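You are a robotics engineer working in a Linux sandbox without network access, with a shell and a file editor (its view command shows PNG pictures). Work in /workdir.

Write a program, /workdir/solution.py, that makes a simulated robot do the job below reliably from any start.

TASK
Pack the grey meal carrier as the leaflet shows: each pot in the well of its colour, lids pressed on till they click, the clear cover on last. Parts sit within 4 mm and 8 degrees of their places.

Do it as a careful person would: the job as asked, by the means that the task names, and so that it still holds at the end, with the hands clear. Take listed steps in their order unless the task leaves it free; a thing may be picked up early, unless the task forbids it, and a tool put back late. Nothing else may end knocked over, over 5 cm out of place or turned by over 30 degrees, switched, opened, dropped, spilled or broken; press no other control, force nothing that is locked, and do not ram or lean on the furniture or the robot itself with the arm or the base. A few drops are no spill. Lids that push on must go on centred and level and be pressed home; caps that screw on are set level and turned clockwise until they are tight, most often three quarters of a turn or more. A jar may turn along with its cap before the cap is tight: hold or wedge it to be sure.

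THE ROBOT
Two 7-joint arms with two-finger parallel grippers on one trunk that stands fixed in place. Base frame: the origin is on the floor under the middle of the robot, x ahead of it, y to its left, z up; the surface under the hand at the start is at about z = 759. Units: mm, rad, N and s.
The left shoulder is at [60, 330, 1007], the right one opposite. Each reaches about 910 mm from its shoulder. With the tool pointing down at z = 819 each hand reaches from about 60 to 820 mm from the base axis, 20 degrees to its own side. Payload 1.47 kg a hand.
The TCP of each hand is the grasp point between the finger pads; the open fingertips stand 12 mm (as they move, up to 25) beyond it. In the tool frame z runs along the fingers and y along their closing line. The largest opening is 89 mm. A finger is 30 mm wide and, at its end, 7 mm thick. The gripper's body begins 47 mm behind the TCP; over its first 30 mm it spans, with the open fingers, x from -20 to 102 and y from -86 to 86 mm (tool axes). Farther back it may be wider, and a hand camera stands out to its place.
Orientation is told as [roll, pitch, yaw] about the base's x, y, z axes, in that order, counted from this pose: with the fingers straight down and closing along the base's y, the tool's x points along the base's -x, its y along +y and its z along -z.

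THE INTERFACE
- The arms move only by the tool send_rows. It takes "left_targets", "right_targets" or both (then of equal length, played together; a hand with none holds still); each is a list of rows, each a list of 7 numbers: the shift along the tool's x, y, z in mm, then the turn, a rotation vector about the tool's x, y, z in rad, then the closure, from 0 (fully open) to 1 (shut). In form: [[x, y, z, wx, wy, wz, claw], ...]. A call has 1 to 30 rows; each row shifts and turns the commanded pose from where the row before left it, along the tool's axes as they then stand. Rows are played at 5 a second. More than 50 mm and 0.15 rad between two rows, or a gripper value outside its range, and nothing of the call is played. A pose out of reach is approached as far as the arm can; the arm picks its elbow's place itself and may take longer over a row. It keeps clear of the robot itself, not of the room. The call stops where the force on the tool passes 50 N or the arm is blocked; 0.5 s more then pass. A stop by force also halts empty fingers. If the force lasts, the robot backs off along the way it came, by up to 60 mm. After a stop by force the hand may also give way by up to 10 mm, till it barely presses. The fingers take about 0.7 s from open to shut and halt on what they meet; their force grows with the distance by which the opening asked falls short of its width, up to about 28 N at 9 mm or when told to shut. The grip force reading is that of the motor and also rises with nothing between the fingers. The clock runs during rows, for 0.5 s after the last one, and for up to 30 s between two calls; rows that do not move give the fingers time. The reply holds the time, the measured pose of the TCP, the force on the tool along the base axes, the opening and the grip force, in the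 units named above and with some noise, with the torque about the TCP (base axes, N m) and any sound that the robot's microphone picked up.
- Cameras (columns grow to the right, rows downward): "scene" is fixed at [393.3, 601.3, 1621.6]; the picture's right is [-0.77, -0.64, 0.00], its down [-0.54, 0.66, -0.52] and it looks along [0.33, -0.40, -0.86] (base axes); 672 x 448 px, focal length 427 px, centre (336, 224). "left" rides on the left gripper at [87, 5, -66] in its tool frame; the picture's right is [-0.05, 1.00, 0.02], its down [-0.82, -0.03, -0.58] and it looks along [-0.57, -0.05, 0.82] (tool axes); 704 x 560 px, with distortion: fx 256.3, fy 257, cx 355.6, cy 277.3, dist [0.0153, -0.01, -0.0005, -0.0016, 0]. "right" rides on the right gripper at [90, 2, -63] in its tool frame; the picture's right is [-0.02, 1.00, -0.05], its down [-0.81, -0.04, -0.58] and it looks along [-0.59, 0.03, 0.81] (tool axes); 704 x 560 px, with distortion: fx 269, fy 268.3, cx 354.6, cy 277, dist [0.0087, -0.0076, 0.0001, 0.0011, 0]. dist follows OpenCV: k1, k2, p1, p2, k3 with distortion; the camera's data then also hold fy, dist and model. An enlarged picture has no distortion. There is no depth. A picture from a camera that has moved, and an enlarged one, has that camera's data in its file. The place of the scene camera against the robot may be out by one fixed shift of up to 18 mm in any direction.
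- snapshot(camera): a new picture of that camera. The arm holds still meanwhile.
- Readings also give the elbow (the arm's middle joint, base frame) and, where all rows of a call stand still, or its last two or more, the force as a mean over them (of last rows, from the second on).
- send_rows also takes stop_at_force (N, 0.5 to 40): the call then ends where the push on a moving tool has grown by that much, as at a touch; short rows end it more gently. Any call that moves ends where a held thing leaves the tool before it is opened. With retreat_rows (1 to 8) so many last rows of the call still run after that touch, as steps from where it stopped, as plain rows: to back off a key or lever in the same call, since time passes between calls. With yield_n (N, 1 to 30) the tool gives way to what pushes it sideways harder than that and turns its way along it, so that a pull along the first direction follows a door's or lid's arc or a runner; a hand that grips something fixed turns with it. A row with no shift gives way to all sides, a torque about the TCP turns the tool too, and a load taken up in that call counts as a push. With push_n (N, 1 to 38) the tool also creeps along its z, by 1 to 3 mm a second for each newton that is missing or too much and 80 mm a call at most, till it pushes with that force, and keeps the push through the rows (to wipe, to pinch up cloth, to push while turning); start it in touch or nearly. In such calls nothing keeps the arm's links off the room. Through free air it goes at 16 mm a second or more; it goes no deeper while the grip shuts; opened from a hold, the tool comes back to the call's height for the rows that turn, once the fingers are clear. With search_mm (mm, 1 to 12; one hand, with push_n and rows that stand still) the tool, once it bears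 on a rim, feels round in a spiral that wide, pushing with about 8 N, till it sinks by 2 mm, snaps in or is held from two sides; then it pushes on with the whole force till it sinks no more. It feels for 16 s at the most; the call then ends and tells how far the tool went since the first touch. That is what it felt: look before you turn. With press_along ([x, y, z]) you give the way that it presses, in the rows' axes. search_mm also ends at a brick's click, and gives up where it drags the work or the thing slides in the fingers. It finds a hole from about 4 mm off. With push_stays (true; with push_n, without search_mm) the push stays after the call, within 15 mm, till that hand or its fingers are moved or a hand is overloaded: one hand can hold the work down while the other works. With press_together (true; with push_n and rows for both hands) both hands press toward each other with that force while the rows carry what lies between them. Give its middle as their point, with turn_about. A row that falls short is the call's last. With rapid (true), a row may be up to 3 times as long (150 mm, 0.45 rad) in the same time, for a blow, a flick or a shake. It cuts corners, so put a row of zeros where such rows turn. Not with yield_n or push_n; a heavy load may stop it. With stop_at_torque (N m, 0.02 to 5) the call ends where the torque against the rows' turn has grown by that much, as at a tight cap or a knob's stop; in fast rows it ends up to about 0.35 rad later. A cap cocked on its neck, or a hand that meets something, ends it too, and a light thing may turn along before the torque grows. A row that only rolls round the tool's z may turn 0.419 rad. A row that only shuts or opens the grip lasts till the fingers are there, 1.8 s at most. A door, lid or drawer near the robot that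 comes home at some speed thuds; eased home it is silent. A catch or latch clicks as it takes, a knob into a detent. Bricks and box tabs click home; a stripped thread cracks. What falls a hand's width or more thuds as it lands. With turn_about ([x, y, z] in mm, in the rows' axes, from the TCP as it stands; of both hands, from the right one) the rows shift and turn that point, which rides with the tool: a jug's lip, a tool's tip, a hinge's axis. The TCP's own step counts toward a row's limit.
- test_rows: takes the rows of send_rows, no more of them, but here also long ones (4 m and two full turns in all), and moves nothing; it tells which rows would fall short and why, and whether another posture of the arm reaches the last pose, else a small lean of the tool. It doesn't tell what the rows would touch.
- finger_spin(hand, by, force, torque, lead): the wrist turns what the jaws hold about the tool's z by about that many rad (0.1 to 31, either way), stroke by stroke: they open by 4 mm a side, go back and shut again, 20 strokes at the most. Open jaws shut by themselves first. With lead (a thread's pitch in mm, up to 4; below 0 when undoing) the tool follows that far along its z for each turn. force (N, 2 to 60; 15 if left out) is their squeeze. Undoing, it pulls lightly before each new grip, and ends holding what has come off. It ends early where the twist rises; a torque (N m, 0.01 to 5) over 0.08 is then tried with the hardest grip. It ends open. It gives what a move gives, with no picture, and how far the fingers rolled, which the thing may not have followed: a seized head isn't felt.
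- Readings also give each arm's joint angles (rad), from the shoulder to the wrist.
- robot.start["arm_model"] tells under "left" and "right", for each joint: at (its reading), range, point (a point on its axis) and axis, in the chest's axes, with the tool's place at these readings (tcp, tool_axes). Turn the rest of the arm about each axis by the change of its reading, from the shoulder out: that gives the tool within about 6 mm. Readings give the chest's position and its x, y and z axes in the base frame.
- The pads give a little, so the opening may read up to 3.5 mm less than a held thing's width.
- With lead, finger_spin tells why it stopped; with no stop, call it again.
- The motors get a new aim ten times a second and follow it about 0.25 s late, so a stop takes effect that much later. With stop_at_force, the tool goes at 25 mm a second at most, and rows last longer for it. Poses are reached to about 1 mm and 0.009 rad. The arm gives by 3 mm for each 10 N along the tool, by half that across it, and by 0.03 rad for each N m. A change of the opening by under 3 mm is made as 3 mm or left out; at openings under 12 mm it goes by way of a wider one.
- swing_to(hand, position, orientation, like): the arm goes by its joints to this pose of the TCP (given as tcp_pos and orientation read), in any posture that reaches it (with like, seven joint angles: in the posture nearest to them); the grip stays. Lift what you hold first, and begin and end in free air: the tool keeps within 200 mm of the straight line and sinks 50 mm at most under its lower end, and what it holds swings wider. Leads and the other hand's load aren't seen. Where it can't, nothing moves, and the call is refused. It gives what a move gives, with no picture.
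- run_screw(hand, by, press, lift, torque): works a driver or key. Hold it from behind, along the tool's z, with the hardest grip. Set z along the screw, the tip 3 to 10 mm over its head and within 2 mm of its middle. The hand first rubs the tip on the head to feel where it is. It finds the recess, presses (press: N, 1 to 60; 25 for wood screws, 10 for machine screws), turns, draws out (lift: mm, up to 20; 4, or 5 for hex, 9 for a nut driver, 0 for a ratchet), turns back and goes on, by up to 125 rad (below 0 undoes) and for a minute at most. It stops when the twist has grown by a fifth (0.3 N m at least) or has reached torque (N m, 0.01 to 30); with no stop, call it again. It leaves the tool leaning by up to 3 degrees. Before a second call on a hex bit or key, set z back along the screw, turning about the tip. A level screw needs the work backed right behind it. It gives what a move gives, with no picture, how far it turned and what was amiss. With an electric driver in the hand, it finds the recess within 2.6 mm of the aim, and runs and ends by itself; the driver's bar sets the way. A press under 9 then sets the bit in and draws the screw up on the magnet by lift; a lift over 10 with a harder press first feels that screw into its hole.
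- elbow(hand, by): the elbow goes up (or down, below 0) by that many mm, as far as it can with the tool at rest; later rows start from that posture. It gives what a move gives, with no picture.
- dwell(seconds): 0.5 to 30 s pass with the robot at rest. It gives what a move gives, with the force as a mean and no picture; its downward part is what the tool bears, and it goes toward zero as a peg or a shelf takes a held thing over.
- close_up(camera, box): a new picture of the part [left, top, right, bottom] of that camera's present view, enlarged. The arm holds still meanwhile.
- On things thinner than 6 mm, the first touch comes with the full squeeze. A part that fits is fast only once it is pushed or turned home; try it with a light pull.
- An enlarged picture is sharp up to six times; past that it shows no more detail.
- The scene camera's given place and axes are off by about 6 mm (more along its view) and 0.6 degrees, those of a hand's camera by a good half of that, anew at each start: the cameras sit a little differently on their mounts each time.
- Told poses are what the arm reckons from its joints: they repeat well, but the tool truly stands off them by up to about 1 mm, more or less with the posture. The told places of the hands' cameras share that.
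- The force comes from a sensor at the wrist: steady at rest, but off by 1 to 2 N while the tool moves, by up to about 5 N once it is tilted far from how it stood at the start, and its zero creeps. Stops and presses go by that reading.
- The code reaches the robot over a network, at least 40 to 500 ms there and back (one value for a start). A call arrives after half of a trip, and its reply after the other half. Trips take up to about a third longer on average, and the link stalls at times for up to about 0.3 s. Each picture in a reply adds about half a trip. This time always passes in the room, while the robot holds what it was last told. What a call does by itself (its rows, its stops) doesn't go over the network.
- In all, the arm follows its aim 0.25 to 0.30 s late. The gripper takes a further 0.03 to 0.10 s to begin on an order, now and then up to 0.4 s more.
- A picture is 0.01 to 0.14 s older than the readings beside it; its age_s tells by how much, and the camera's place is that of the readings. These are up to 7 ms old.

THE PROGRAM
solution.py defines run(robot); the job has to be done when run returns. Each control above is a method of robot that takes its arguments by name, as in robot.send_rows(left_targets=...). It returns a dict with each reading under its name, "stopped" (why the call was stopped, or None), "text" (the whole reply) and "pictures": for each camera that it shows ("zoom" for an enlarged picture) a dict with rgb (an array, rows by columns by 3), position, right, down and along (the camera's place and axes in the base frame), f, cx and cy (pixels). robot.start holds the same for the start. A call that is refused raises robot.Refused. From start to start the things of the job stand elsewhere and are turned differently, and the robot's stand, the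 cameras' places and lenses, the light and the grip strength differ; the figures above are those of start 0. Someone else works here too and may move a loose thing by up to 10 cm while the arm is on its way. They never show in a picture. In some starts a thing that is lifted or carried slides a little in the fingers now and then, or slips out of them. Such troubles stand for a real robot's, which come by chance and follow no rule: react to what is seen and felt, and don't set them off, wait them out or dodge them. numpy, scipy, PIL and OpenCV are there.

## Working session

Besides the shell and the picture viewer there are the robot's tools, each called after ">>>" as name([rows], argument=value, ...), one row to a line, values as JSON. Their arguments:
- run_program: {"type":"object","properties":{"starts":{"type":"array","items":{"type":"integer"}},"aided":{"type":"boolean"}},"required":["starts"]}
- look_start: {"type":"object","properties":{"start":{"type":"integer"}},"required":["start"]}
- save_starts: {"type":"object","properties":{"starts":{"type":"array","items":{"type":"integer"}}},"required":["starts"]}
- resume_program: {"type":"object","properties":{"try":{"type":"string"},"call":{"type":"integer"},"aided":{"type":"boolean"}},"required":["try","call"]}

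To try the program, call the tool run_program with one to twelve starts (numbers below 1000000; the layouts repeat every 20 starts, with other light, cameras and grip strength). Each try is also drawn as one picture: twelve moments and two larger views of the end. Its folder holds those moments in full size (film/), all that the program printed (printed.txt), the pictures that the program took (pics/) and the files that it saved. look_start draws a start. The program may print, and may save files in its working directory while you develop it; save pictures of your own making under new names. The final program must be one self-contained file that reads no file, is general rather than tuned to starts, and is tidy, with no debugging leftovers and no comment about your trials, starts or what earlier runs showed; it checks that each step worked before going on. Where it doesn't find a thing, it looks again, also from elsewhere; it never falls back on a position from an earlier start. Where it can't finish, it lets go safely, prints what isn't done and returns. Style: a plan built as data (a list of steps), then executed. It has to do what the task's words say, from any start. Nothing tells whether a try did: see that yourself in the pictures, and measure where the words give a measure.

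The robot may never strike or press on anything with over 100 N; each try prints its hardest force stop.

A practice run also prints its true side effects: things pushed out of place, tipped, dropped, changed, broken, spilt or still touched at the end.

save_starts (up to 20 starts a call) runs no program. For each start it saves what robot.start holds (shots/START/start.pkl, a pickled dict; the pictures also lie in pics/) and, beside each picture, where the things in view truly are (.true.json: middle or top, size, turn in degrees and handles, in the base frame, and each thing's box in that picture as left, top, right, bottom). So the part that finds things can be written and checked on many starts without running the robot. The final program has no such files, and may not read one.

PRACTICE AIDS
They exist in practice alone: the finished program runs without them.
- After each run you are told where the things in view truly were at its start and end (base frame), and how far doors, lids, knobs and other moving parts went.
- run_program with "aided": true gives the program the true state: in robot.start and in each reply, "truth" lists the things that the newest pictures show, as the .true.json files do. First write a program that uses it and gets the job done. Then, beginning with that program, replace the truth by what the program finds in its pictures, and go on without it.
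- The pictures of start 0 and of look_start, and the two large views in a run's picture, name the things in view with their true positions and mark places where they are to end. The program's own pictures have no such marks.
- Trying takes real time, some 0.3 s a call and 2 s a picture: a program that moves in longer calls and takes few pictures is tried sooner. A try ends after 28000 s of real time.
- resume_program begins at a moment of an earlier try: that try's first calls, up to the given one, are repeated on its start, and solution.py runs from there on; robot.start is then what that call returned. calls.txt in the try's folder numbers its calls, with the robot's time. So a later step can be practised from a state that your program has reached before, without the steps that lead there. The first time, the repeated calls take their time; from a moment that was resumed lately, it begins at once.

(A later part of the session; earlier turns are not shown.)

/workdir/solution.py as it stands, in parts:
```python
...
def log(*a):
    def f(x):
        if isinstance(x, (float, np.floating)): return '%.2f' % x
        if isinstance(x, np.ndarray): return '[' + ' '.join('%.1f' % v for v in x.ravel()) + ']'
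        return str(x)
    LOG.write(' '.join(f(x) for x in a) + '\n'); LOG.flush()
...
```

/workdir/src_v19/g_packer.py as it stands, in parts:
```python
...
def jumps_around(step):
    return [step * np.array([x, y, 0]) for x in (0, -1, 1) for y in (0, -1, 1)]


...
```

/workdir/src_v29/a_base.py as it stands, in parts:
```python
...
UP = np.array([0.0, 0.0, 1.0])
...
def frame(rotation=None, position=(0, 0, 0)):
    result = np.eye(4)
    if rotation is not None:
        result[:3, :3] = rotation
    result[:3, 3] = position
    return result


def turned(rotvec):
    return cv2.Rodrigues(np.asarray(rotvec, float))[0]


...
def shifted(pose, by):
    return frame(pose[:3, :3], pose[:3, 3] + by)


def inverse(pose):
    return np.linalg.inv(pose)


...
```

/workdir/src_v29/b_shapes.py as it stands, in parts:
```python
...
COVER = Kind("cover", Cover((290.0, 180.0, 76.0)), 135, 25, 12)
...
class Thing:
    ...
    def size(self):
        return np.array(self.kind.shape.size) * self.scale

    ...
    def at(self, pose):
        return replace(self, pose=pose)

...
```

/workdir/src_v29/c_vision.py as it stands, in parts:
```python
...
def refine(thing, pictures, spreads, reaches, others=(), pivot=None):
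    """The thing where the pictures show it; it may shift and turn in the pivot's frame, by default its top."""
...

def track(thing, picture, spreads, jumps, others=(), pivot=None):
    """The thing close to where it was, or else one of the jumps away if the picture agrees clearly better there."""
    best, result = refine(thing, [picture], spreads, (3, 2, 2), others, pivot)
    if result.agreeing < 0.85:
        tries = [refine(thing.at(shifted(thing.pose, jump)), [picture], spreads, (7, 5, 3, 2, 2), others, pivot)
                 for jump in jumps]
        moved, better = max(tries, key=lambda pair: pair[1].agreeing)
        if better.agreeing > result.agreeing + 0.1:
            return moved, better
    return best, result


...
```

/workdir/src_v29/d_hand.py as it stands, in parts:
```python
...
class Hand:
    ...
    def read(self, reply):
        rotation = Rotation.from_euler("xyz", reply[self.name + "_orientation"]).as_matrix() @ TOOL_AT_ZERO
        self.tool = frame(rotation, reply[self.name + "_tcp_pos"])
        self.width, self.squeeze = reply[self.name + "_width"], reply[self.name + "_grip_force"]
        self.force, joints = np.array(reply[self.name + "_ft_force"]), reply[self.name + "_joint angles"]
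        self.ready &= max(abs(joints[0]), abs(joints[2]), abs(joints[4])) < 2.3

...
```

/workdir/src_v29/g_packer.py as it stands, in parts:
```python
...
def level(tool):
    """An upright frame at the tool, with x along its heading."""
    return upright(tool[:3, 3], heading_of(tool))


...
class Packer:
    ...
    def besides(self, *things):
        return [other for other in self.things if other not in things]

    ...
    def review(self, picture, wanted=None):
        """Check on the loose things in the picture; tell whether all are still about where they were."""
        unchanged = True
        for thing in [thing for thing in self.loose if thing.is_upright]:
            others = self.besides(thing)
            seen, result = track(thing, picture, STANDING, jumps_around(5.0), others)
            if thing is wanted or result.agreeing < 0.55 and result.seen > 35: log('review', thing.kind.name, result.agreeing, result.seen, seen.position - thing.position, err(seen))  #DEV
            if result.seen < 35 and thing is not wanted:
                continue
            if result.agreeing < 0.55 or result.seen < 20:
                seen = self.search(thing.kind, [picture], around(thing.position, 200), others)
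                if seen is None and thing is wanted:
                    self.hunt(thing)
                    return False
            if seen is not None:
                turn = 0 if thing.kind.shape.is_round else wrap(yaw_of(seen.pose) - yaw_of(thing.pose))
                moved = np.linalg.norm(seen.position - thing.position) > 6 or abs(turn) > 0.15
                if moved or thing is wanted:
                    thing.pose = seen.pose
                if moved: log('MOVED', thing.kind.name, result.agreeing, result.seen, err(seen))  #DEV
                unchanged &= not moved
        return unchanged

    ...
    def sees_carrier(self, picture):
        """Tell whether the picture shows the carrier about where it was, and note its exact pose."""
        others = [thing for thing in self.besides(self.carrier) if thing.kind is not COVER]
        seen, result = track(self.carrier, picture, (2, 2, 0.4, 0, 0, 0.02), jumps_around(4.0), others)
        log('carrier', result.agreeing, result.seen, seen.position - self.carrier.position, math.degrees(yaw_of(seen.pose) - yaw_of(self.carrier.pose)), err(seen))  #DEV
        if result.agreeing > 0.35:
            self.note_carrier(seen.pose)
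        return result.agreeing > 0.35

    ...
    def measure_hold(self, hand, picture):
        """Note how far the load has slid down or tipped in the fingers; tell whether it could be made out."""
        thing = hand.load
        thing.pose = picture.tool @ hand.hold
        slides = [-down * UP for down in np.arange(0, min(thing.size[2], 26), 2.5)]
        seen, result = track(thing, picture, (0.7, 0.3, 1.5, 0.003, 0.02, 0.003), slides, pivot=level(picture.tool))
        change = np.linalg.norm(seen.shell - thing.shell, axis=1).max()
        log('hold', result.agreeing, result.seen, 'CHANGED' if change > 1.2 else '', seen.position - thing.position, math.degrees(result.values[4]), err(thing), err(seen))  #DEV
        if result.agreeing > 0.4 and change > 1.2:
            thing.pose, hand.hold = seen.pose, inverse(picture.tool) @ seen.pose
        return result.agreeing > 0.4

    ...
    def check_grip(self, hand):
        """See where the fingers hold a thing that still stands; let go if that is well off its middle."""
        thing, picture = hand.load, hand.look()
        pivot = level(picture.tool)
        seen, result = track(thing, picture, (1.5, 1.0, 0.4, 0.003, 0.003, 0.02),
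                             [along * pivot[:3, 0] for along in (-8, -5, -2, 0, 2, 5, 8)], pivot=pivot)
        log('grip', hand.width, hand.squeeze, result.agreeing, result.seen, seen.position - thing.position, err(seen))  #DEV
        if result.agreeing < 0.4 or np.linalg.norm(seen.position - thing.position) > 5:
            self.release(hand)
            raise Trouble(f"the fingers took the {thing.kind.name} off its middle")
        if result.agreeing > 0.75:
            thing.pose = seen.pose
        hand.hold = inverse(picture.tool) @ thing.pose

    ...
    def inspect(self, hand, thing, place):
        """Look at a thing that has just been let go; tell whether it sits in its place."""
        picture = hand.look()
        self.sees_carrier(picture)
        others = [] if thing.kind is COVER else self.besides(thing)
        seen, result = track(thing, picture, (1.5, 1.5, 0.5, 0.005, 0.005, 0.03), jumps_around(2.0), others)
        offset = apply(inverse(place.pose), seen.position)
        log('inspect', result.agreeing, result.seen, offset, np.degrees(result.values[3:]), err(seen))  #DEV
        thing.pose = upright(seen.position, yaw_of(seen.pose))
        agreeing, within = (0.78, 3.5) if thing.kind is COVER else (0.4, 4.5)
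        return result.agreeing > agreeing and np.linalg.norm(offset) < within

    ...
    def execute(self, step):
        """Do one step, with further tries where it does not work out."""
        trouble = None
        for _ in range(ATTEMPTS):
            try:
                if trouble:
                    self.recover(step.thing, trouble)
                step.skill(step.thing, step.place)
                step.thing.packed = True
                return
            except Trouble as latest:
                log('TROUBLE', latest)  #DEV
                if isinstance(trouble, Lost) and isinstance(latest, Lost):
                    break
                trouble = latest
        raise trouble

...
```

```bash
cd /workdir && cat ed.py build.sh && python - <<'EOF'
def sub(f,a,b):
    s=open(f).read(); assert s.count(a)==1,(a,s.count(a)); open(f,'w').write(s.replace(a,b))
c='/workdir/src/c_vision.py'; g='/workdir/src/g_packer.py'
sub(c,'''def track(thing, picture, spreads, jumps, others=(), pivot=None):
    """The thing close to where it was, or else one of the jumps away if the picture agrees clearly better there."""
    best, result = refine(thing, [picture], spreads, (3, 2, 2), others, pivot)
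    if result.agreeing < 0.85:
        tries = [refine(thing.at(shifted(thing.pose, jump)), [picture], spreads, (7, 5, 3, 2, 2), others, pivot)
                 for jump in jumps]
''','''def poses_around(thing, step):
    return [shifted(thing.pose, jump) for jump in jumps_around(step)]


def track(thing, picture, spreads, guesses, others=(), pivot=None, enough=0.85):
    """The thing close to where it was, or else close to one of the guessed poses if that agrees clearly better."""
    best, result = refine(thing, [picture], spreads, (3, 2, 2), others, pivot)
    if result.agreeing < enough:
        tries = [refine(thing.at(pose), [picture], spreads, (7, 5, 3, 2, 2), others, pivot) for pose in guesses]
''')
sub(g,'STANDING, jumps_around(5.0), others)','STANDING, poses_around(thing, 5.0), others)')
sub(g,'(2, 2, 0.4, 0, 0, 0.02), jumps_around(4.0), others)','(2, 2, 0.4, 0, 0, 0.02), poses_around(self.carrier, 4.0), others)')
sub(g,'0.03), jumps_around(2.0), others)','0.03), poses_around(thing, 2.0), others)')
sub(g,'''        seen, result = track(thing, picture, (1.5, 1.0, 0.4, 0.003, 0.003, 0.02),
                             [along * pivot[:3, 0] for along in (-8, -5, -2, 0, 2, 5, 8)], pivot=pivot)
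''','''        guesses = [shifted(thing.pose, along * pivot[:3, 0]) for along in (-8, -5, -2, 0, 2, 5, 8)]
        seen, result = track(thing, picture, (1.5, 1.0, 0.4, 0.003, 0.003, 0.02), guesses, pivot=pivot)
''')
sub(g,'''        thing = hand.load
        thing.pose = picture.tool @ hand.hold
        slides = [-down * UP for down in np.arange(0, min(thing.size[2], 26), 2.5)]
        seen, result = track(thing, picture, (0.7, 0.3, 1.5, 0.003, 0.02, 0.003), slides, pivot=level(picture.tool))
''','''        thing, pivot = hand.load, level(picture.tool)
        thing.pose = picture.tool @ hand.hold
        slips = [pivot @ frame(turned([0, tip, 0])) @ inverse(pivot) @ shifted(thing.pose, -down * UP)
                 for tip, down in product((0, -0.12, 0.12), np.arange(0, min(thing.size[2], 26), 2.5))]
        seen, result = track(thing, picture, (0.7, 0.3, 1.5, 0.003, 0.02, 0.003), slips, pivot=pivot,
                             enough=0.6 if thing.kind.shape.is_round else 0.9)
''')
EOF
grep -n 'track(' src/*.py; python v.py 1.6 760x560 300 29_64:112 29_63:126
```

```text
def sub(f,*pairs):
    s=open('/workdir/src/'+f).read()
    for a,b in zip(pairs[::2],pairs[1::2]):
        assert a in s,a
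        s=s.replace(a,b)
    open('/workdir/src/'+f,'w').write(s)
def between(f,a,b,new):
    s=open('/workdir/src/'+f).read(); i=s.index(a); j=s.index(b,i) if b else len(s)
    open('/workdir/src/'+f,'w').write(s[:i]+new+s[j:])
#!/bin/bash
cd /workdir
if [ "$1" = final ]; then cat src/[a-h]_*.py | grep -v '#DEV$' > solution.py; else cat src/[a-h]_*.py src/z_dev.py | sed "s/DROPRATE/${DROP:-0}/" > solution.py; fi
python -m py_compile solution.py && wc -l solution.py
src/c_vision.py:204:def track(thing, picture, spreads, guesses, others=(), pivot=None, enough=0.85):
src/g_packer.py:270:            seen, result = track(thing, picture, STANDING, poses_around(thing, 5.0), others)
src/g_packer.py:299:        seen, result = track(self.carrier, picture, (2, 2, 0.4, 0, 0, 0.02), poses_around(self.carrier, 4.0), others)
src/g_packer.py:325:        seen, result = track(thing, picture, (0.7, 0.3, 1.5, 0.003, 0.02, 0.003), slips, pivot=pivot,
src/g_packer.py:352:        seen, result = track(thing, picture, (1.5, 1.0, 0.4, 0.003, 0.003, 0.02), guesses, pivot=pivot)
src/g_packer.py:469:        seen, result = track(thing, picture, (1.5, 1.5, 0.5, 0.005, 0.005, 0.03), poses_around(thing, 2.0), others)
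```

View /workdir/tmp/a.png

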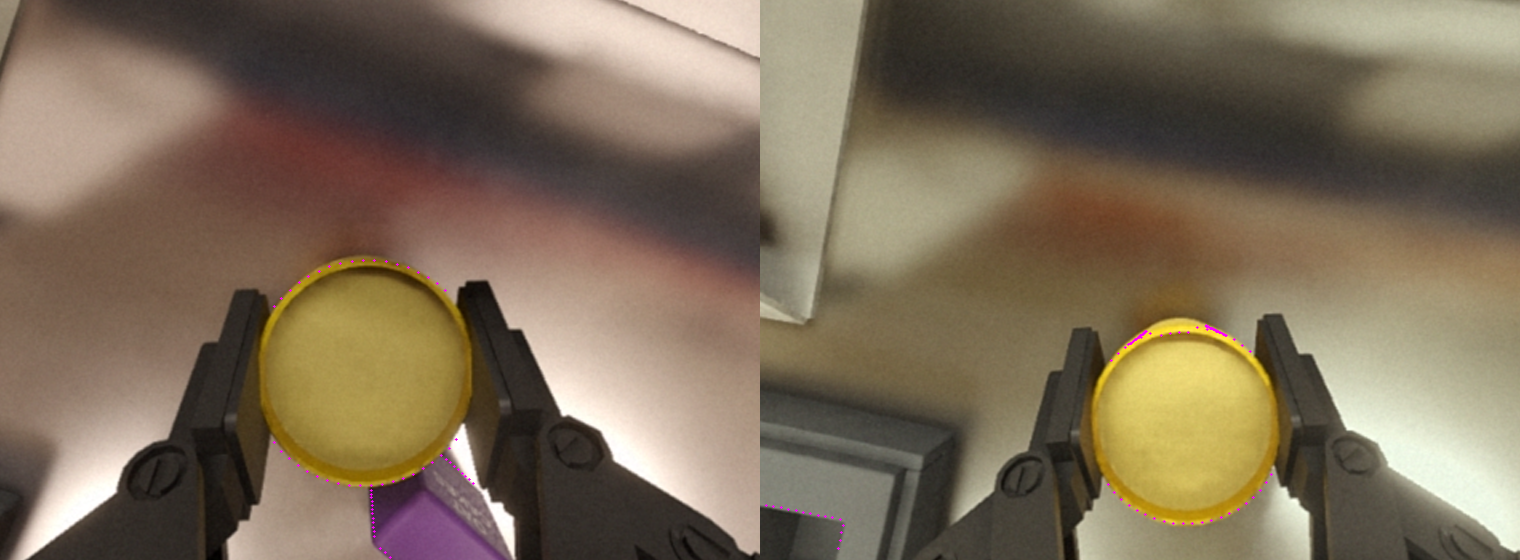

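```bash
cd /workdir && python - <<'EOF'
from ed import *
sub('g_packer.py','''        others = [thing for thing in self.besides(self.carrier) if thing.kind is not COVER]
        seen, result = track(self.carrier, picture, (2, 2, 0.4, 0, 0, 0.02), poses_around(self.carrier, 4.0), others)
''','''        carrier, others = self.carrier, [thing for thing in self.besides(self.carrier) if thing.kind is not COVER]
        seen, result = track(carrier, picture, (2, 2, 0.4, 0, 0, 0.02), poses_around(carrier, 4.0), others)
''')
EOF
./build.sh final; awk 'length>120' solution.py; python unused.py; grep -n 'log(\|DEV\|pickle\|open(' solution.py; cat src/b_shapes.py src/e_grips.py | grep -v '#DEV$'
```

```text
1857 solution.py
unused run 1846
arg handle scale 222
arg ways rough 254
arg handle scale 265
arg edges eye 316
arg ways rough 330
arg edges eye 351
arg edges scale 351
undefined set()
823:    bold = np.log([boldness(pose) for pose in poses])


# ---------------------------------------------------------------- shapes
# A body's frame lies at the middle of its foot. Sizes are those of the largest set; one scale fits them all.

@dataclass(frozen=True)
class Edges:
    """Points on edges, the edges' directions, the way off the shape, and whether the shape is dark there."""
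    points: np.ndarray
    along: np.ndarray
    outward: np.ndarray
    dark: np.ndarray

    def __add__(self, other):
        return Edges(*(np.concatenate(pair) for pair in zip(self.arrays(), other.arrays())))

    def __getitem__(self, chosen):
        return Edges(*(array[chosen] for array in self.arrays()))

    def arrays(self):
        return self.points, self.along, self.outward, self.dark


def line(start, end, outward, step=2.5, trim=2.0, dark=False):
    start, end = np.array(start, float), np.array(end, float)
    length = np.linalg.norm(end - start)
    along = (end - start) / length
    marks = np.linspace(trim, length - trim, max(2, int(length / step)))
    return Edges(start + marks[:, None] * along, np.tile(along, (len(marks), 1)),
                 np.tile(outward, (len(marks), 1)), np.full(len(marks), dark))


def circle(radius, height, centre=(0, 0), count=64, dark=False):
    angles = np.arange(count) * 2 * math.pi / count
    outward = np.c_[np.cos(angles), np.sin(angles), np.zeros(count)]
    return Edges(radius * outward + [*centre, height], np.cross(UP, outward), outward, np.full(count, dark))


def rectangle(size, height, centre=(0, 0), step=2.5, trim=2.0, dark=False):
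    middle, (x, y) = np.array([*centre, height]), np.diag([size[0] / 2, size[1] / 2, 0])[:2]
    sides = [line(middle + out - side, middle + out + side, out / np.linalg.norm(out), step, trim, dark)
             for out, side in ((x, y), (-x, y), (y, x), (-y, x))]
    return sum(sides[1:], sides[0])


def box_distance(points, middle, half):
    excess = np.abs(points - middle) - half
    return np.linalg.norm(np.maximum(excess, 0), axis=-1) + np.minimum(excess.max(axis=-1), 0)


@dataclass(frozen=True)
class Box:
    size: tuple
    rounding: float = 0.0
    is_round = False

    def ways(self, scale, rough):
        """The ways to take it from above, as (cost, the hand's heading against the shape, width).

        Only a rough carry may take it by two opposite corners."""
        x, y = np.array(self.size[:2]) * scale
        ways = [(0.0, 0.0, y), (0.0, math.pi / 2, x)]
        ways += [(45.0, sign * math.atan2(x, y), math.hypot(x, y)) for sign in (1, -1) if rough]
        return [way for way in ways if way[2] < WIDEST - 15]

    def outline(self, scale):
        return rectangle(np.array(self.size) * scale - self.rounding, self.size[2] * scale)

    @cache
    def shell(self, scale):
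        """Points round the foot, the waist and the top."""
        size = np.array(self.size) * scale
        return np.vstack([rectangle(size, share * size[2], step=12.0, trim=0.0).points for share in (0, 0.5, 1)])

    def handle(self, scale):
        """The part by which it is seen and taken, and where that part's foot is."""
        return self, np.zeros(3)

    def distance(self, points, scale):
        half = np.array(self.size) * scale / 2
        return box_distance(points, half * UP, half)

    def edges(self, eye, scale):
        """The silhouette as seen from `eye`."""
        half = np.array(self.size) * scale / 2
        middle, core, unit, found = half * UP, half - self.rounding, np.eye(3), []
        for a, b, c in ((0, 1, 2), (1, 2, 0), (2, 0, 1)):
            for sign_b, sign_c in ((1, 1), (1, -1), (-1, 1), (-1, -1)):
                faces = sign_b * unit[b], sign_c * unit[c]
                centre = middle + core * (faces[0] + faces[1])
                outward = np.cross(unit[a], eye - centre)
                outward *= math.copysign(1 / np.linalg.norm(outward), outward @ (faces[0] + faces[1]))
                if min(outward @ faces[0], outward @ faces[1]) > 0:
                    centre = centre + self.rounding * outward
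                    reach = core[a] * unit[a]
                    found.append(line(centre - reach, centre + reach, outward, step=core[a] / 9, trim=1.0))
        return sum(found[1:], found[0])


@dataclass(frozen=True)
class Round:
    size: tuple
    foot: float
    wall: float = 0.0
    is_round = True

    def ways(self, scale, rough):
        return [(0.0, 0.0, self.size[0] * scale)]

    def outline(self, scale):
        return circle(self.size[0] * scale / 2, self.size[2] * scale)

    @cache
    def shell(self, scale):
        return scale * np.vstack([circle((self.foot + share * (self.size[0] - self.foot)) / 2, share * self.size[2],
                                         count=16).points for share in (0, 0.5, 1)])

    def handle(self, scale):
        return self, np.zeros(3)

    def distance(self, points, scale):
        radius, foot, height = self.size[0] * scale / 2, self.foot * scale / 2, self.size[2] * scale
        wall = foot + (radius - foot) * np.clip(points[..., 2] / height, 0, 1)
        flat = np.stack([np.hypot(points[..., 0], points[..., 1]) - wall,
                         np.abs(points[..., 2] - height / 2) - height / 2], axis=-1)
        return np.linalg.norm(np.maximum(flat, 0), axis=-1) + np.minimum(flat.max(axis=-1), 0)

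    def edges(self, eye, scale):
        """The silhouette as seen from `eye`, and the near part of the rim: of an open pot, its inner edge."""
        radius, foot, height = self.size[0] * scale / 2, self.foot * scale / 2, self.size[2] * scale
        slope, low, rim = (radius - foot) / height, circle(foot, 0), circle(radius, height)
        facing = np.sum((low.outward - slope * UP) * (eye - low.points), axis=1) / np.linalg.norm(eye)
        if eye[2] > height:
            near = replace(circle(radius - self.wall * scale, height), outward=-rim.outward) if self.wall else rim
            found = rim[facing < 0.03] + near[facing >= 0.03]
        else:
            found = rim[facing > 0.15]
        found = found + low[facing > 0.15 if eye[2] > 0 else facing < 0.03]
        cosine = (foot + slope * eye[2]) / max(math.hypot(*eye[:2]), 1e-6)
        if cosine < 0.9 and height > radius:
            for sign in (1, -1):
                angle = math.atan2(eye[1], eye[0]) + sign * math.acos(cosine)
                outward = np.array([math.cos(angle), math.sin(angle), 0])
                found = found + line(foot * outward, radius * outward + height * UP, outward, trim=4.0)
        return found


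WELLS = ((-98.0, 40.0), (-18.0, 40.0), (-98.0, -40.0), (-18.0, -40.0))
WELL_RADIUS, RING_RADIUS = 26.5, 33.0
POCKETS = {"cold pack": ((46.0, 0.0), (25.0, 128.0)),
           "juice": ((103.0, 36.0), (39.0, 49.0)),
           "oatcakes": ((103.0, -36.0), (31.0, 55.0))}
DECK = (278.0, 168.0)
FLOOR = 12.0


class Carrier(Box):
    def markings(self, scale):
        height = self.size[2] * scale
        found = [circle(radius * scale, height, np.array(well) * scale, 40, dark=radius == WELL_RADIUS)
                 for well in WELLS for radius in (WELL_RADIUS, RING_RADIUS)]
        found += [rectangle(np.array(size) * scale, height, np.array(centre) * scale, 3.0, dark=True)
                  for centre, size in POCKETS.values()]
        return sum(found[1:], found[0])

    def outline(self, scale):
        return self.markings(scale) + rectangle(np.array(DECK) * scale, self.size[2] * scale, step=6.0)

    def edges(self, eye, scale):
        return self.markings(scale)


class Cover(Box):
    """A clear box with a handle on top; only the handle shows well."""
    HANDLE = Box((80.0, 16.0, 20.0), 4.0)

    def roof(self, scale):
        return (self.size[2] - self.HANDLE.size[2]) * scale * UP

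    def on_roof(self, edges, scale):
        return replace(edges, points=edges.points + self.roof(scale))

    def ways(self, scale, rough):
        return [(0.0, 0.0, self.HANDLE.size[1] * scale), (60.0, math.pi / 2, self.HANDLE.size[0] * scale)]

    def outline(self, scale):
        return self.on_roof(self.HANDLE.outline(scale), scale)

    def handle(self, scale):
        return self.HANDLE, self.roof(scale)

    def edges(self, eye, scale):
        return self.on_roof(self.HANDLE.edges(eye - self.roof(scale), scale), scale)

    def distance(self, points, scale):
        body = Box((*self.size[:2], self.roof(1.0)[2]))
        return np.minimum(body.distance(points, scale), self.HANDLE.distance(points - self.roof(scale), scale))


class Fingers:
    """The outline of the fully open fingers in the tool frame."""

    @staticmethod
    def edges(eye, scale):
        found = []
        for sign in (1, -1):
            pad, back = sign * WIDEST / 2, sign * 51.4
            found += [line((-14.0, pad, 7), (-14.0, pad, -22), (-1, -sign, 0), 1.5, dark=True),
                      line((-12, pad, 10.25), (11, pad, 10.25), (0, -sign, 1), 1.5, dark=True),
                      line((16, sign * 46, 9.5), (16, sign * 50.5, 9.5), (1, 0, 1), 0.4, 0.8, dark=True),
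                      line((16, back, 10), (16, back, -4), (0, sign, 0), 1.0, dark=True)]
        return sum(found[1:], found[0])


def hand_boxes(width):
    """The hand as boxes (low corner, high corner) in the tool frame, the parts that its camera sees first."""
    tip, gap, boxes = fingertip(width), width / 2, []
    for sign in (1, -1):
        for x, near, far, back, front in ((16, gap, gap + 7, tip - 19, tip), (16, gap, gap + 13, tip - 42, tip - 18),
                                          (18, gap, gap + 19, tip - 52, tip - 40),
                                          (18, min(gap, 10 + gap / 2), gap + 28, tip - 62, tip - 49),
                                          (18, min(gap, 10 + gap / 2), max(gap + 38, 50), -80, tip - 56)):
            low, high = sorted((sign * near, sign * far))
            boxes.append(((-x, low, back), (x, high, front)))
    boxes += [((-20, -58, -80), (20, 58, -46)),
              ((-32, -55, -115), (32, 55, -80)), ((-40, -40, -200), (40, 40, -115)),
              ((70, -20, -88), (106, 20, -52)), ((35, -8, -135), (85, 8, -80)),
              ((-54, -18, -122), (-28, 18, -83))]
    return np.array(boxes, float)


SEEN_BOXES = 11
CORNERS = np.array([[x, y, z] for x in (0, 1) for y in (0, 1) for z in (0, 1)])


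@dataclass(frozen=True)
class Kind:
    """`hue` and its `spread` are in degrees; the jaws are asked to close by `squeeze` mm past the width."""
    name: str
    shape: object
    hue: float = None
    spread: float = 180.0
    squeeze: float = 6.0


POT = Round((53.2, 53.2, 56.0), 45.4, 1.5)
CARRIER = Kind("carrier", Carrier((290.0, 180.0, 38.0)))
POTS = (Kind("blue pot", POT, 222, 16, 9), Kind("yellow pot", POT, 49, 11, 9),
        Kind("red pot", POT, 0, 18, 9), Kind("green pot", POT, 122, 32, 9))
COLD_PACK = Kind("cold pack", Box((22.0, 125.0, 62.0), 3.5), 191, 15)
JUICE = Kind("juice", Box((36.0, 46.0, 66.0), 3.5), 38, 11)
OATCAKES = Kind("oatcakes", Box((28.0, 52.0, 52.0), 3.5), 270, 25)
PACKETS = (COLD_PACK, JUICE, OATCAKES)
LID = Kind("lid", Round((60.0, 60.0, 10.0), 60.0), squeeze=12)
COVER = Kind("cover", Cover((290.0, 180.0, 76.0)), 135, 25, 12)


@dataclass(eq=False)
class Thing:
    kind: Kind
    pose: np.ndarray
    scale: float
    packed: bool = False
    home: np.ndarray = None

    @property
    def size(self):
        return np.array(self.kind.shape.size) * self.scale

    @property
    def position(self):
        return self.pose[:3, 3]

    @property
    def middle(self):
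        return apply(self.pose, self.size * UP / 2)

    @property
    def shell(self):
        return apply(self.pose, self.kind.shape.shell(self.scale))

    @property
    def top(self):
        return self.shell[:, 2].max()

    @property
    def is_upright(self):
        return self.pose[2, 2] > math.cos(0.09)

    def at(self, pose):
        return replace(self, pose=pose)

    def distance(self, points):
        return self.kind.shape.distance(apply(inverse(self.pose), points), self.scale)


# ---------------------------------------------------------------- choosing grips

TILTS = range(0, 66, 5)
BITES = {28.0: 0.0, 17.0: 10.0, 9.0: 30.0}  # with their costs
PLAY, TIGHT_PLAY = 12.0, 9.0
MOST_SPIN = 2.0
RUN_UP = 35.0
HEADROOM = 13.0
RELAY_COST = 22.0
BETWEEN_ARMS = (540.0, 40.0)


@cache
def hand_points(width):
    """Points all over the hand in the tool frame."""
    clouds = []
    for low, high in hand_boxes(width):
        marks = [np.linspace(a, b, 2 + int((b - a) / (8 if high[2] > -20 else 16))) for a, b in zip(low, high)]
        clouds.append(np.stack(np.meshgrid(*marks), axis=-1).reshape(-1, 3))
    return np.vstack(clouds)


@cache
def hand_corners(width):
    boxes = hand_boxes(width)
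    return (boxes[:, :1] + CORNERS * (boxes[:, 1:] - boxes[:, :1])).reshape(-1, 3)


def headings(count, first=0.0):
    return np.array([upright((0, 0, 0), first + 2 * math.pi * index / count) for index in range(count)])


def stances(thing):
    """The turns about its own axis that leave the thing looking the same."""
    return headings(24 if thing.kind.shape.is_round else 2)


def standing_turns(thing, yaw=0.0):
    """Some turns about its own axis in each of which the thing looks different."""
    return headings(8, yaw)[:1 if thing.kind.shape.is_round else 4]


def rests(thing):
    """The poses, over the origin, in which the thing may be laid on a free spot."""
    quarters = [(0, 0, 0), (0, 1, 0), (0, -1, 0), (0, 2, 0), (1, 0, 0), (-1, 0, 0)]
    count = 0 if thing.kind is COVER else 1 if thing.kind is LID else 4 if thing.kind in POTS else 6
    bodies = [thing.at(frame(turned(np.array(turn) * math.pi / 2))) for turn in quarters[:count]]
    return [shifted(body.pose, [*-body.middle[:2], -body.shell[:, 2].min()]) for body in bodies]


def pinch(thing, turn, width, tilt, depth, bite):
    """The tool's pose in the thing's frame for a grip from above, or None.

    The fingers reach at most `depth` below the thing's top and `bite` past its middle."""
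    under_top = min(5.0, depth / 3)
    aside = 7.0 * min(tilt / 0.25, 1.0) if depth < 12 else 0.0
    behind_tip = min((depth - under_top - (15 - aside) * math.sin(tilt)) / math.cos(tilt), bite)
    if behind_tip < (1.0 if depth < 12 else 6.0):
        return None
    contact = tool_pose((0, 0, thing.size[2] - under_top), turn, tilt)
    return contact @ frame(None, (aside, 0, behind_tip - fingertip(width)))


def free_pinches(thing):
    """The ways to pinch the thing from any side, as (cost, width, the tool's pose in the thing's frame)."""
    part, foot = thing.kind.shape.handle(thing.scale)
    half, unit = np.array(part.size) * thing.scale / 2, np.eye(3)
    pad = np.array(list(product(np.linspace(-13, 13, 7), [0.0], np.linspace(-33, -1, 9))))
    for across in ((1,) if part.is_round else np.flatnonzero(2 * half < WIDEST - 15)):
        width = 2 * half[across]
        for angle, sign in product(np.radians(np.arange(0, 360, 7.5)), (1, -1)):
            y, z = sign * unit[across], turned(angle * unit[across]) @ unit[across - 1]
            axes = np.column_stack([np.cross(y, z), y, z])
            broad, _, long = half @ np.abs(axes)
            for aside, depth in product(np.arange(-50, 51, 10.0), (7, 10, 14, 18, 23, 28, 34, 42, 50)):
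                tip = axes @ [aside, 0, depth - long]
                touching = pad @ axes.T + tip
                touching = touching[np.all(np.abs(touching) < half, axis=1)]
                if abs(aside) < broad and len(touching) >= 8:
                    lever = touching.mean(axis=0)
                    if not part.is_round or touching[:, 0].min() < -3 and touching[:, 0].max() > 3:
                        cost = 300 / len(touching) + np.linalg.norm(lever) / 4
                        yield cost, width, frame(axes, foot + half * UP + tip - fingertip(width) * z)


def above(tool, height, thing=None, hold=None):
    """The tool's pose straight over this one at which the hand and its load just clear the height."""
    points = hand_corners(0.0)
    if thing is not None:
        points = np.vstack([points, thing.at(hold).shell])
    return shifted(tool, (height - apply(tool, points)[:, 2].min()) * UP)


def clearance(points, things):
    """How near the points come to the things, of those points that don't pass over them."""
    gaps = [thing.distance(points[points[:, 2] < thing.top + 2.5]) for thing in things]
    return np.concatenate([[99.0], *gaps]).min()


def leaflet_gaps(points, carrier):
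    """How far the points keep from the space behind the carrier in which the leaflet leans."""
    _, beside, high = (points - carrier.position).T
    return np.maximum(-90 - beside, carrier.shell[:, 0].max() + 0.43 * high - points[:, 0])


class Relief:
    """How high things stand on the worktop, with a margin round each."""
    CELL, ORIGIN = 2.0, np.array([0.0, -900.0])

    def __init__(self, things, floor, margin):
        self.heights = np.full((900, 600), floor, np.float32)
        for thing in sorted(things, key=lambda thing: thing.top):
            cv2.fillConvexPoly(self.heights, cv2.convexHull(self.cells(thing.shell)), max(thing.top, floor))
        reach = 2 * round(margin / self.CELL) + 1
        self.heights = cv2.dilate(self.heights, cv2.getStructuringElement(cv2.MORPH_ELLIPSE, (reach, reach)))

    def cells(self, points):
        cells = np.round((points[:, :2] - self.ORIGIN) / self.CELL)
        return np.clip(cells, 0, np.array(self.heights.shape[::-1]) - 1).astype(np.int32)

    def lift(self, points):
        """How far the points have to be raised to pass over everything."""
        return (self.heights[tuple(self.cells(points).T[::-1])] - points[:, 2]).max()

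    def over(self, poses, points):
        """The tool's poses, each at the height at which its points clear what comes, with gentle slopes between."""
        heights = maximum_filter1d([pose[2, 3] + self.lift(apply(pose, points)) for pose in poses], 3)
        apart = np.abs(np.subtract.outer(np.arange(len(poses)), np.arange(len(poses))))
        heights = (heights - 25.0 * apart).max(axis=1) + HEADROOM
        return [shifted(pose, (height - pose[2, 3]) * UP) for pose, height in zip(poses, heights)]


@dataclass
class Carry:
    """How one hand takes a thing from where it stands to a goal."""
    hand: Hand
    width: float
    grip: np.ndarray            # the tool's pose in the thing's frame
    goal: np.ndarray
    cost: float
    start: np.ndarray = None    # the stance in which the thing is taken
    finish: np.ndarray = None   # the stance in which it is set down
```

```bash
cd /workdir && cat src/f_route.py | grep -v '#DEV$'; head -30 runs/029_start61/calls.txt | cut -c1-220; ls runs/029_start61
```

```text
@dataclass
class Place:
    """Where a thing belongs: `offset` from the foot of its host, and how deep it is sunk there."""
    host: Thing
    offset: np.ndarray
    sunk: float = 0.0

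    @property
    def pose(self):
        return self.host.pose @ frame(None, self.offset)


def grip_depth(thing, sunk):
    """How far the fingers may reach down from the thing's top when it is sunk that deep."""
    if thing.kind is COVER:
        return Cover.HANDLE.size[2] * thing.scale - 3
    if thing.kind is LID:
        return thing.size[2] - 1.5
    return min(thing.size[2] - sunk - 4, 34.0)


def effort(hand, tool, lifted):
    """How hard it is for an arm to hold the tool in this pose and to lift it to the other one."""
    spin = abs(hand.spin(tool))
    spare = min(hand.arm.spare_reach(tool), hand.arm.spare_reach(lifted)) if spin < MOST_SPIN else 0
    return 4 * spin ** 2 + max(30 - spare, 0) ** 2 / 40 if spare > 4 else math.inf


@dataclass
class Planner:
    """Chooses hands and grips for moving one thing among the others. `worktop` is the outline of the safe area."""
    hands: list
    carrier: Thing
    others: list
    worktop: np.ndarray
    floor: float
    ceiling: float

    def stance(self, hand, thing, poses, grip, cloud):
        """Of the thing's poses, the one in which the hand holds it most easily, as (cost, index)."""
        near = [other for other in self.others if other.distance(thing.at(poses[0]).middle) < 190]
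        options = []
        for index, pose in enumerate(poses):
            tool = pose @ grip
            if abs(hand.spin(tool)) < MOST_SPIN:
                options.append((effort(hand, tool, above(tool, self.ceiling, thing, inverse(grip))), index))
        choice = math.inf, 0
        for cost, index in sorted(options):
            if cost < choice[0]:
                points = apply(poses[index] @ grip, cloud)
                room = min(clearance(points, near), max(leaflet_gaps(points, self.carrier).min(), 3.0))
                if room > 1.0:
                    choice = min(choice, (cost + max(14 - room, 0) ** 2 / 4 + 25 * max(3.5 - room, 0), index))
        return choice

    def carry(self, thing, goal, sunk=0.0, limit=math.inf, rough=False):
        """The easiest carry of the thing to the goal, or None if none costs less than the limit.

        A rough carry needs no exact pose at its goal."""
        best, turns, ways = None, stances(thing), thing.kind.shape.ways(thing.scale, rough)
        for bite, tilt, (risk, turn, width) in product(BITES, TILTS, ways):
            grip = pinch(thing, turn, width, math.radians(tilt), grip_depth(thing, sunk), bite)
            if grip is None:
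                continue
            cloud = hand_points(width + PLAY)
            for hand in self.hands:
                cost = risk + BITES[bite] + tilt ** 2 / 40 + (0 if rough else 3 * max(tilt - 25, 0))
                if cost < limit:
                    extra, finish = self.stance(hand, thing, goal @ turns, grip, cloud)
                    cost += extra
                if cost < limit:
                    extra, start = self.stance(hand, thing, thing.pose @ turns, grip, cloud)
                    cost += extra
                if cost < limit:
                    best, limit = Carry(hand, width, grip, goal, cost, turns[start], turns[finish]), cost
        return best

    def free_spots(self, thing):
        """Places on the worktop with room round them, those first that suit both arms."""
        x, y = np.meshgrid(np.arange(480.0, 800.0, 15.0), np.arange(-250.0, 500.0, 15.0))
        points = np.c_[x.ravel(), y.ravel(), np.full(x.size, self.floor)]
        points = points[[cv2.pointPolygonTest(self.worktop, tuple(point[:2]), False) > 0 for point in points]]
        room = np.min([other.distance(points + 5 * UP) for other in self.others], axis=0)
        room = np.minimum(room, leaflet_gaps(points, self.carrier))
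        wanted = 30 + np.hypot(*thing.size[:2]) / 2
        cost = np.maximum(wanted - room, 0) ** 2 / 10 + np.linalg.norm(points[:, :2] - BETWEEN_ARMS, axis=1) / 10
        spots = []
        for index in np.argsort(cost):
            if room[index] > thing.size[0] / 2 and all(np.linalg.norm(points[index] - spot) > 35 for spot in spots):
                spots.append(points[index])
        return spots

    def stages(self, thing, turns, count=8):
        """Free poses on the worktop for the thing in any of these turns, at so many spots, as (cost, pose)."""
        groups = ([shifted(turn, spot) for turn in turns if clearance(thing.at(turn).shell + spot, self.others) > 5]
                  for spot in self.free_spots(thing))
        return [(RELAY_COST + 2 * rank, pose) for rank, poses in zip(range(count), filter(None, groups))
                for pose in poses]

    def route(self, thing, place):
        """The carries that bring the thing to its place: one, or two by way of a free spot on the worktop."""
        direct = self.carry(thing, place.pose, place.sunk)
        route, limit = ([direct], direct.cost) if direct else ([], math.inf)
        if thing.kind is COVER or limit < RELAY_COST + 5:
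            return route
        for cost, stage in self.stages(thing, standing_turns(thing, yaw_of(place.pose))):
            second = self.carry(thing.at(stage), place.pose, place.sunk, limit - cost)
            first = second and self.carry(thing, stage, limit=limit - cost - second.cost, rough=True)
            if first:
                route, limit = [first, second], cost + first.cost + second.cost
        return route

    def aside(self, thing):
        """A carry of the thing to any free spot away from where it stands, or None."""
        carries = (self.carry(thing, stage, rough=True) for _, stage in self.stages(thing, standing_turns(thing))
                   if np.linalg.norm(stage[:3, 3] - thing.position) > 100)
        return next(filter(None, carries), None)

    def pinch_costs(self, poses, pinches, relief):
        """How hard it is to hold a thing, for each of some poses that lie alike, each pinch and each hand."""
        costs = np.full((len(poses), len(pinches), len(self.hands)), math.inf, np.float32)
        for column, (cost, width, grip) in enumerate(pinches):
            tool = poses[0] @ grip
            if tool[2, 2] > -0.4 or apply(tool, hand_corners(width))[:, 2].min() < self.floor + 2:
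                continue
            for row, tool in enumerate(poses @ grip):
                lifted = shifted(tool, (self.ceiling - self.floor) * UP)
                efforts = np.array([effort(hand, tool, lifted) for hand in self.hands])
                if efforts.min() < math.inf:
                    points = apply(tool, hand_points(width + TIGHT_PLAY))
                    room = min(-relief.lift(points), leaflet_gaps(points, self.carrier).min() + 10)
                    if room > 1 and relief.lift(points - RUN_UP * tool[:3, 2]) < -1:
                        costs[row, column] = cost + efforts + 15 * (1 + tool[2, 2]) + 3 * max(5 - room, 0)
        return costs

    def righting(self, thing):
        """The first of the cheapest series of carries that stands the thing up on a free spot, or None."""
        pinches, relief = list(free_pinches(thing)), Relief(self.others, self.floor, 4.0)
        groups = [[thing.pose]] + [[pose for _, pose in self.stages(thing, headings(12) @ rest, 6)]
                                   for rest in rests(thing)]
        if not thing.is_upright and thing.home is not None and clearance(thing.at(thing.home).shell, self.others) > 2:
            groups.append(list(thing.home @ stances(thing)))
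        poses = sum(groups, [])
        costs = np.concatenate([self.pinch_costs(np.array(group), pinches, relief) for group in groups if group])
        remaining = np.float32([math.inf] + [0.0 if thing.at(pose).is_upright else math.inf for pose in poses[1:]])
        for _ in range(4):
            onward = costs[1:] + remaining[1:, None, None]
            through = costs + onward.min(axis=0, initial=math.inf)
            remaining = np.minimum(remaining, RELAY_COST + through.min(axis=(1, 2)))
        if remaining[0] == math.inf:
            return None
        choice, hand = np.unravel_index(through[0].argmin(), through[0].shape)
        goal = poses[1 + onward[:, choice, hand].argmin()]
        return Carry(self.hands[hand], *pinches[choice][1:], goal, remaining[0])
1 3.4 s swing_to
2 4.2 s send_rows
3 7.5 s swing_to
4 8.9 s send_rows
5 9.0 s snapshot
6 11.4 s send_rows
7 11.4 s snapshot
8 20.6 s send_rows
9 20.7 s snapshot
10 24.6 s send_rows
11 24.7 s snapshot
12 30.8 s send_rows
13 30.9 s snapshot
14 34.9 s send_rows
15 37.9 s send_rows
16 38.0 s snapshot
17 40.1 s send_rows
18 40.2 s snapshot
19 41.7 s send_rows
20 41.8 s snapshot
21 53.9 s send_rows
22 57.6 s send_rows
23 57.7 s snapshot
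24 60.3 s send_rows
25 64.0 s send_rows
26 65.0 s send_rows
27 65.1 s snapshot
28 66.5 s send_rows
29 66.5 s snapshot
30 67.5 s send_rows
calls.txt
film
film.png
log.txt
pics
printed.txt
shots.pkl
solution.py
```

```bash
cd /workdir && python - <<'EOF'
from ed import *
sub('g_packer.py','''                log('TROUBLE', latest)  #DEV
''','''                log('TROUBLE', latest)  #DEV
                print(f"{step.title}: {latest}.")
''')
s=open('src/a_base.py').read()
if not s.startswith('"""'):
    open('src/a_base.py','w').write('''"""Packs the meal carrier in the leaflet's order: cold pack, pots, lids, juice, oatcakes, cover.

The hands' cameras find each thing by fitting its shape to the edges in their pictures. Each step is checked by
sight, touch or the sound of a click, and is tried again where it did not work out.
"""
'''+s)
EOF
./build.sh final; awk 'length>120' solution.py; tail -60 solution.py; cp -r src src_v30
```

```text
1863 solution.py
                *[Step(f"{pot.kind.name} into its well", self.seat, pot, within(self.wells[pot.kind])) for pot in pots],
                *[Step(f"lid onto the {pot.kind.name}", self.cap, lid, rim(pot)) for lid, pot in zip(of(LID), pots)],
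                pocket(JUICE),
                pocket(OATCAKES),
                Step("cover onto the carrier", self.seat, of(COVER)[0], within((0, 0), LEDGE))]

    def recover(self, thing, trouble):
        """Get the hand free and empty, and find what has strayed, ready for another try."""
        hand = self.busy
        if hand.load is not None:
            self.set_down(hand, hand.origin)
        if isinstance(trouble, Slipped):
            self.hunt(trouble.thing)
        else:
            self.regain_carrier()
            self.hunt(thing)

    def execute(self, step):
        """Do one step, with further tries where it does not work out."""
        trouble = None
        for _ in range(ATTEMPTS):
            try:
                if trouble:
                    self.recover(step.thing, trouble)
                step.skill(step.thing, step.place)
                step.thing.packed = True
                return
            except Trouble as latest:
                print(f"{step.title}: {latest}.")
                if isinstance(trouble, Lost) and isinstance(latest, Lost):
                    break
                trouble = latest
        raise trouble

    def withdraw(self):
        """Put back what is still held and take the hand clear."""
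        hand = self.busy
        if hand.load is not None:
            with suppress(Trouble):
                self.set_down(hand, hand.origin)
        with suppress(Trouble):
            if hand.load is not None:
                hand.lower(above(hand.aim, self.floor, hand.load, hand.hold), 5.0, 4.0)
                self.release(hand)
        with suppress(Trouble):
            self.park(hand)


def run(robot):
    packer, steps = Packer(robot), []
    try:
        packer.survey()
        steps = packer.plan()
        for step in steps:
            packer.execute(step)
    except Trouble as trouble:
        undone = [step.title for step in steps if not step.thing.packed] or ["all of the packing"]
        print(f"Stopped because {trouble}. Not done: {'; '.join(undone)}.")
    finally:
        packer.withdraw()
```

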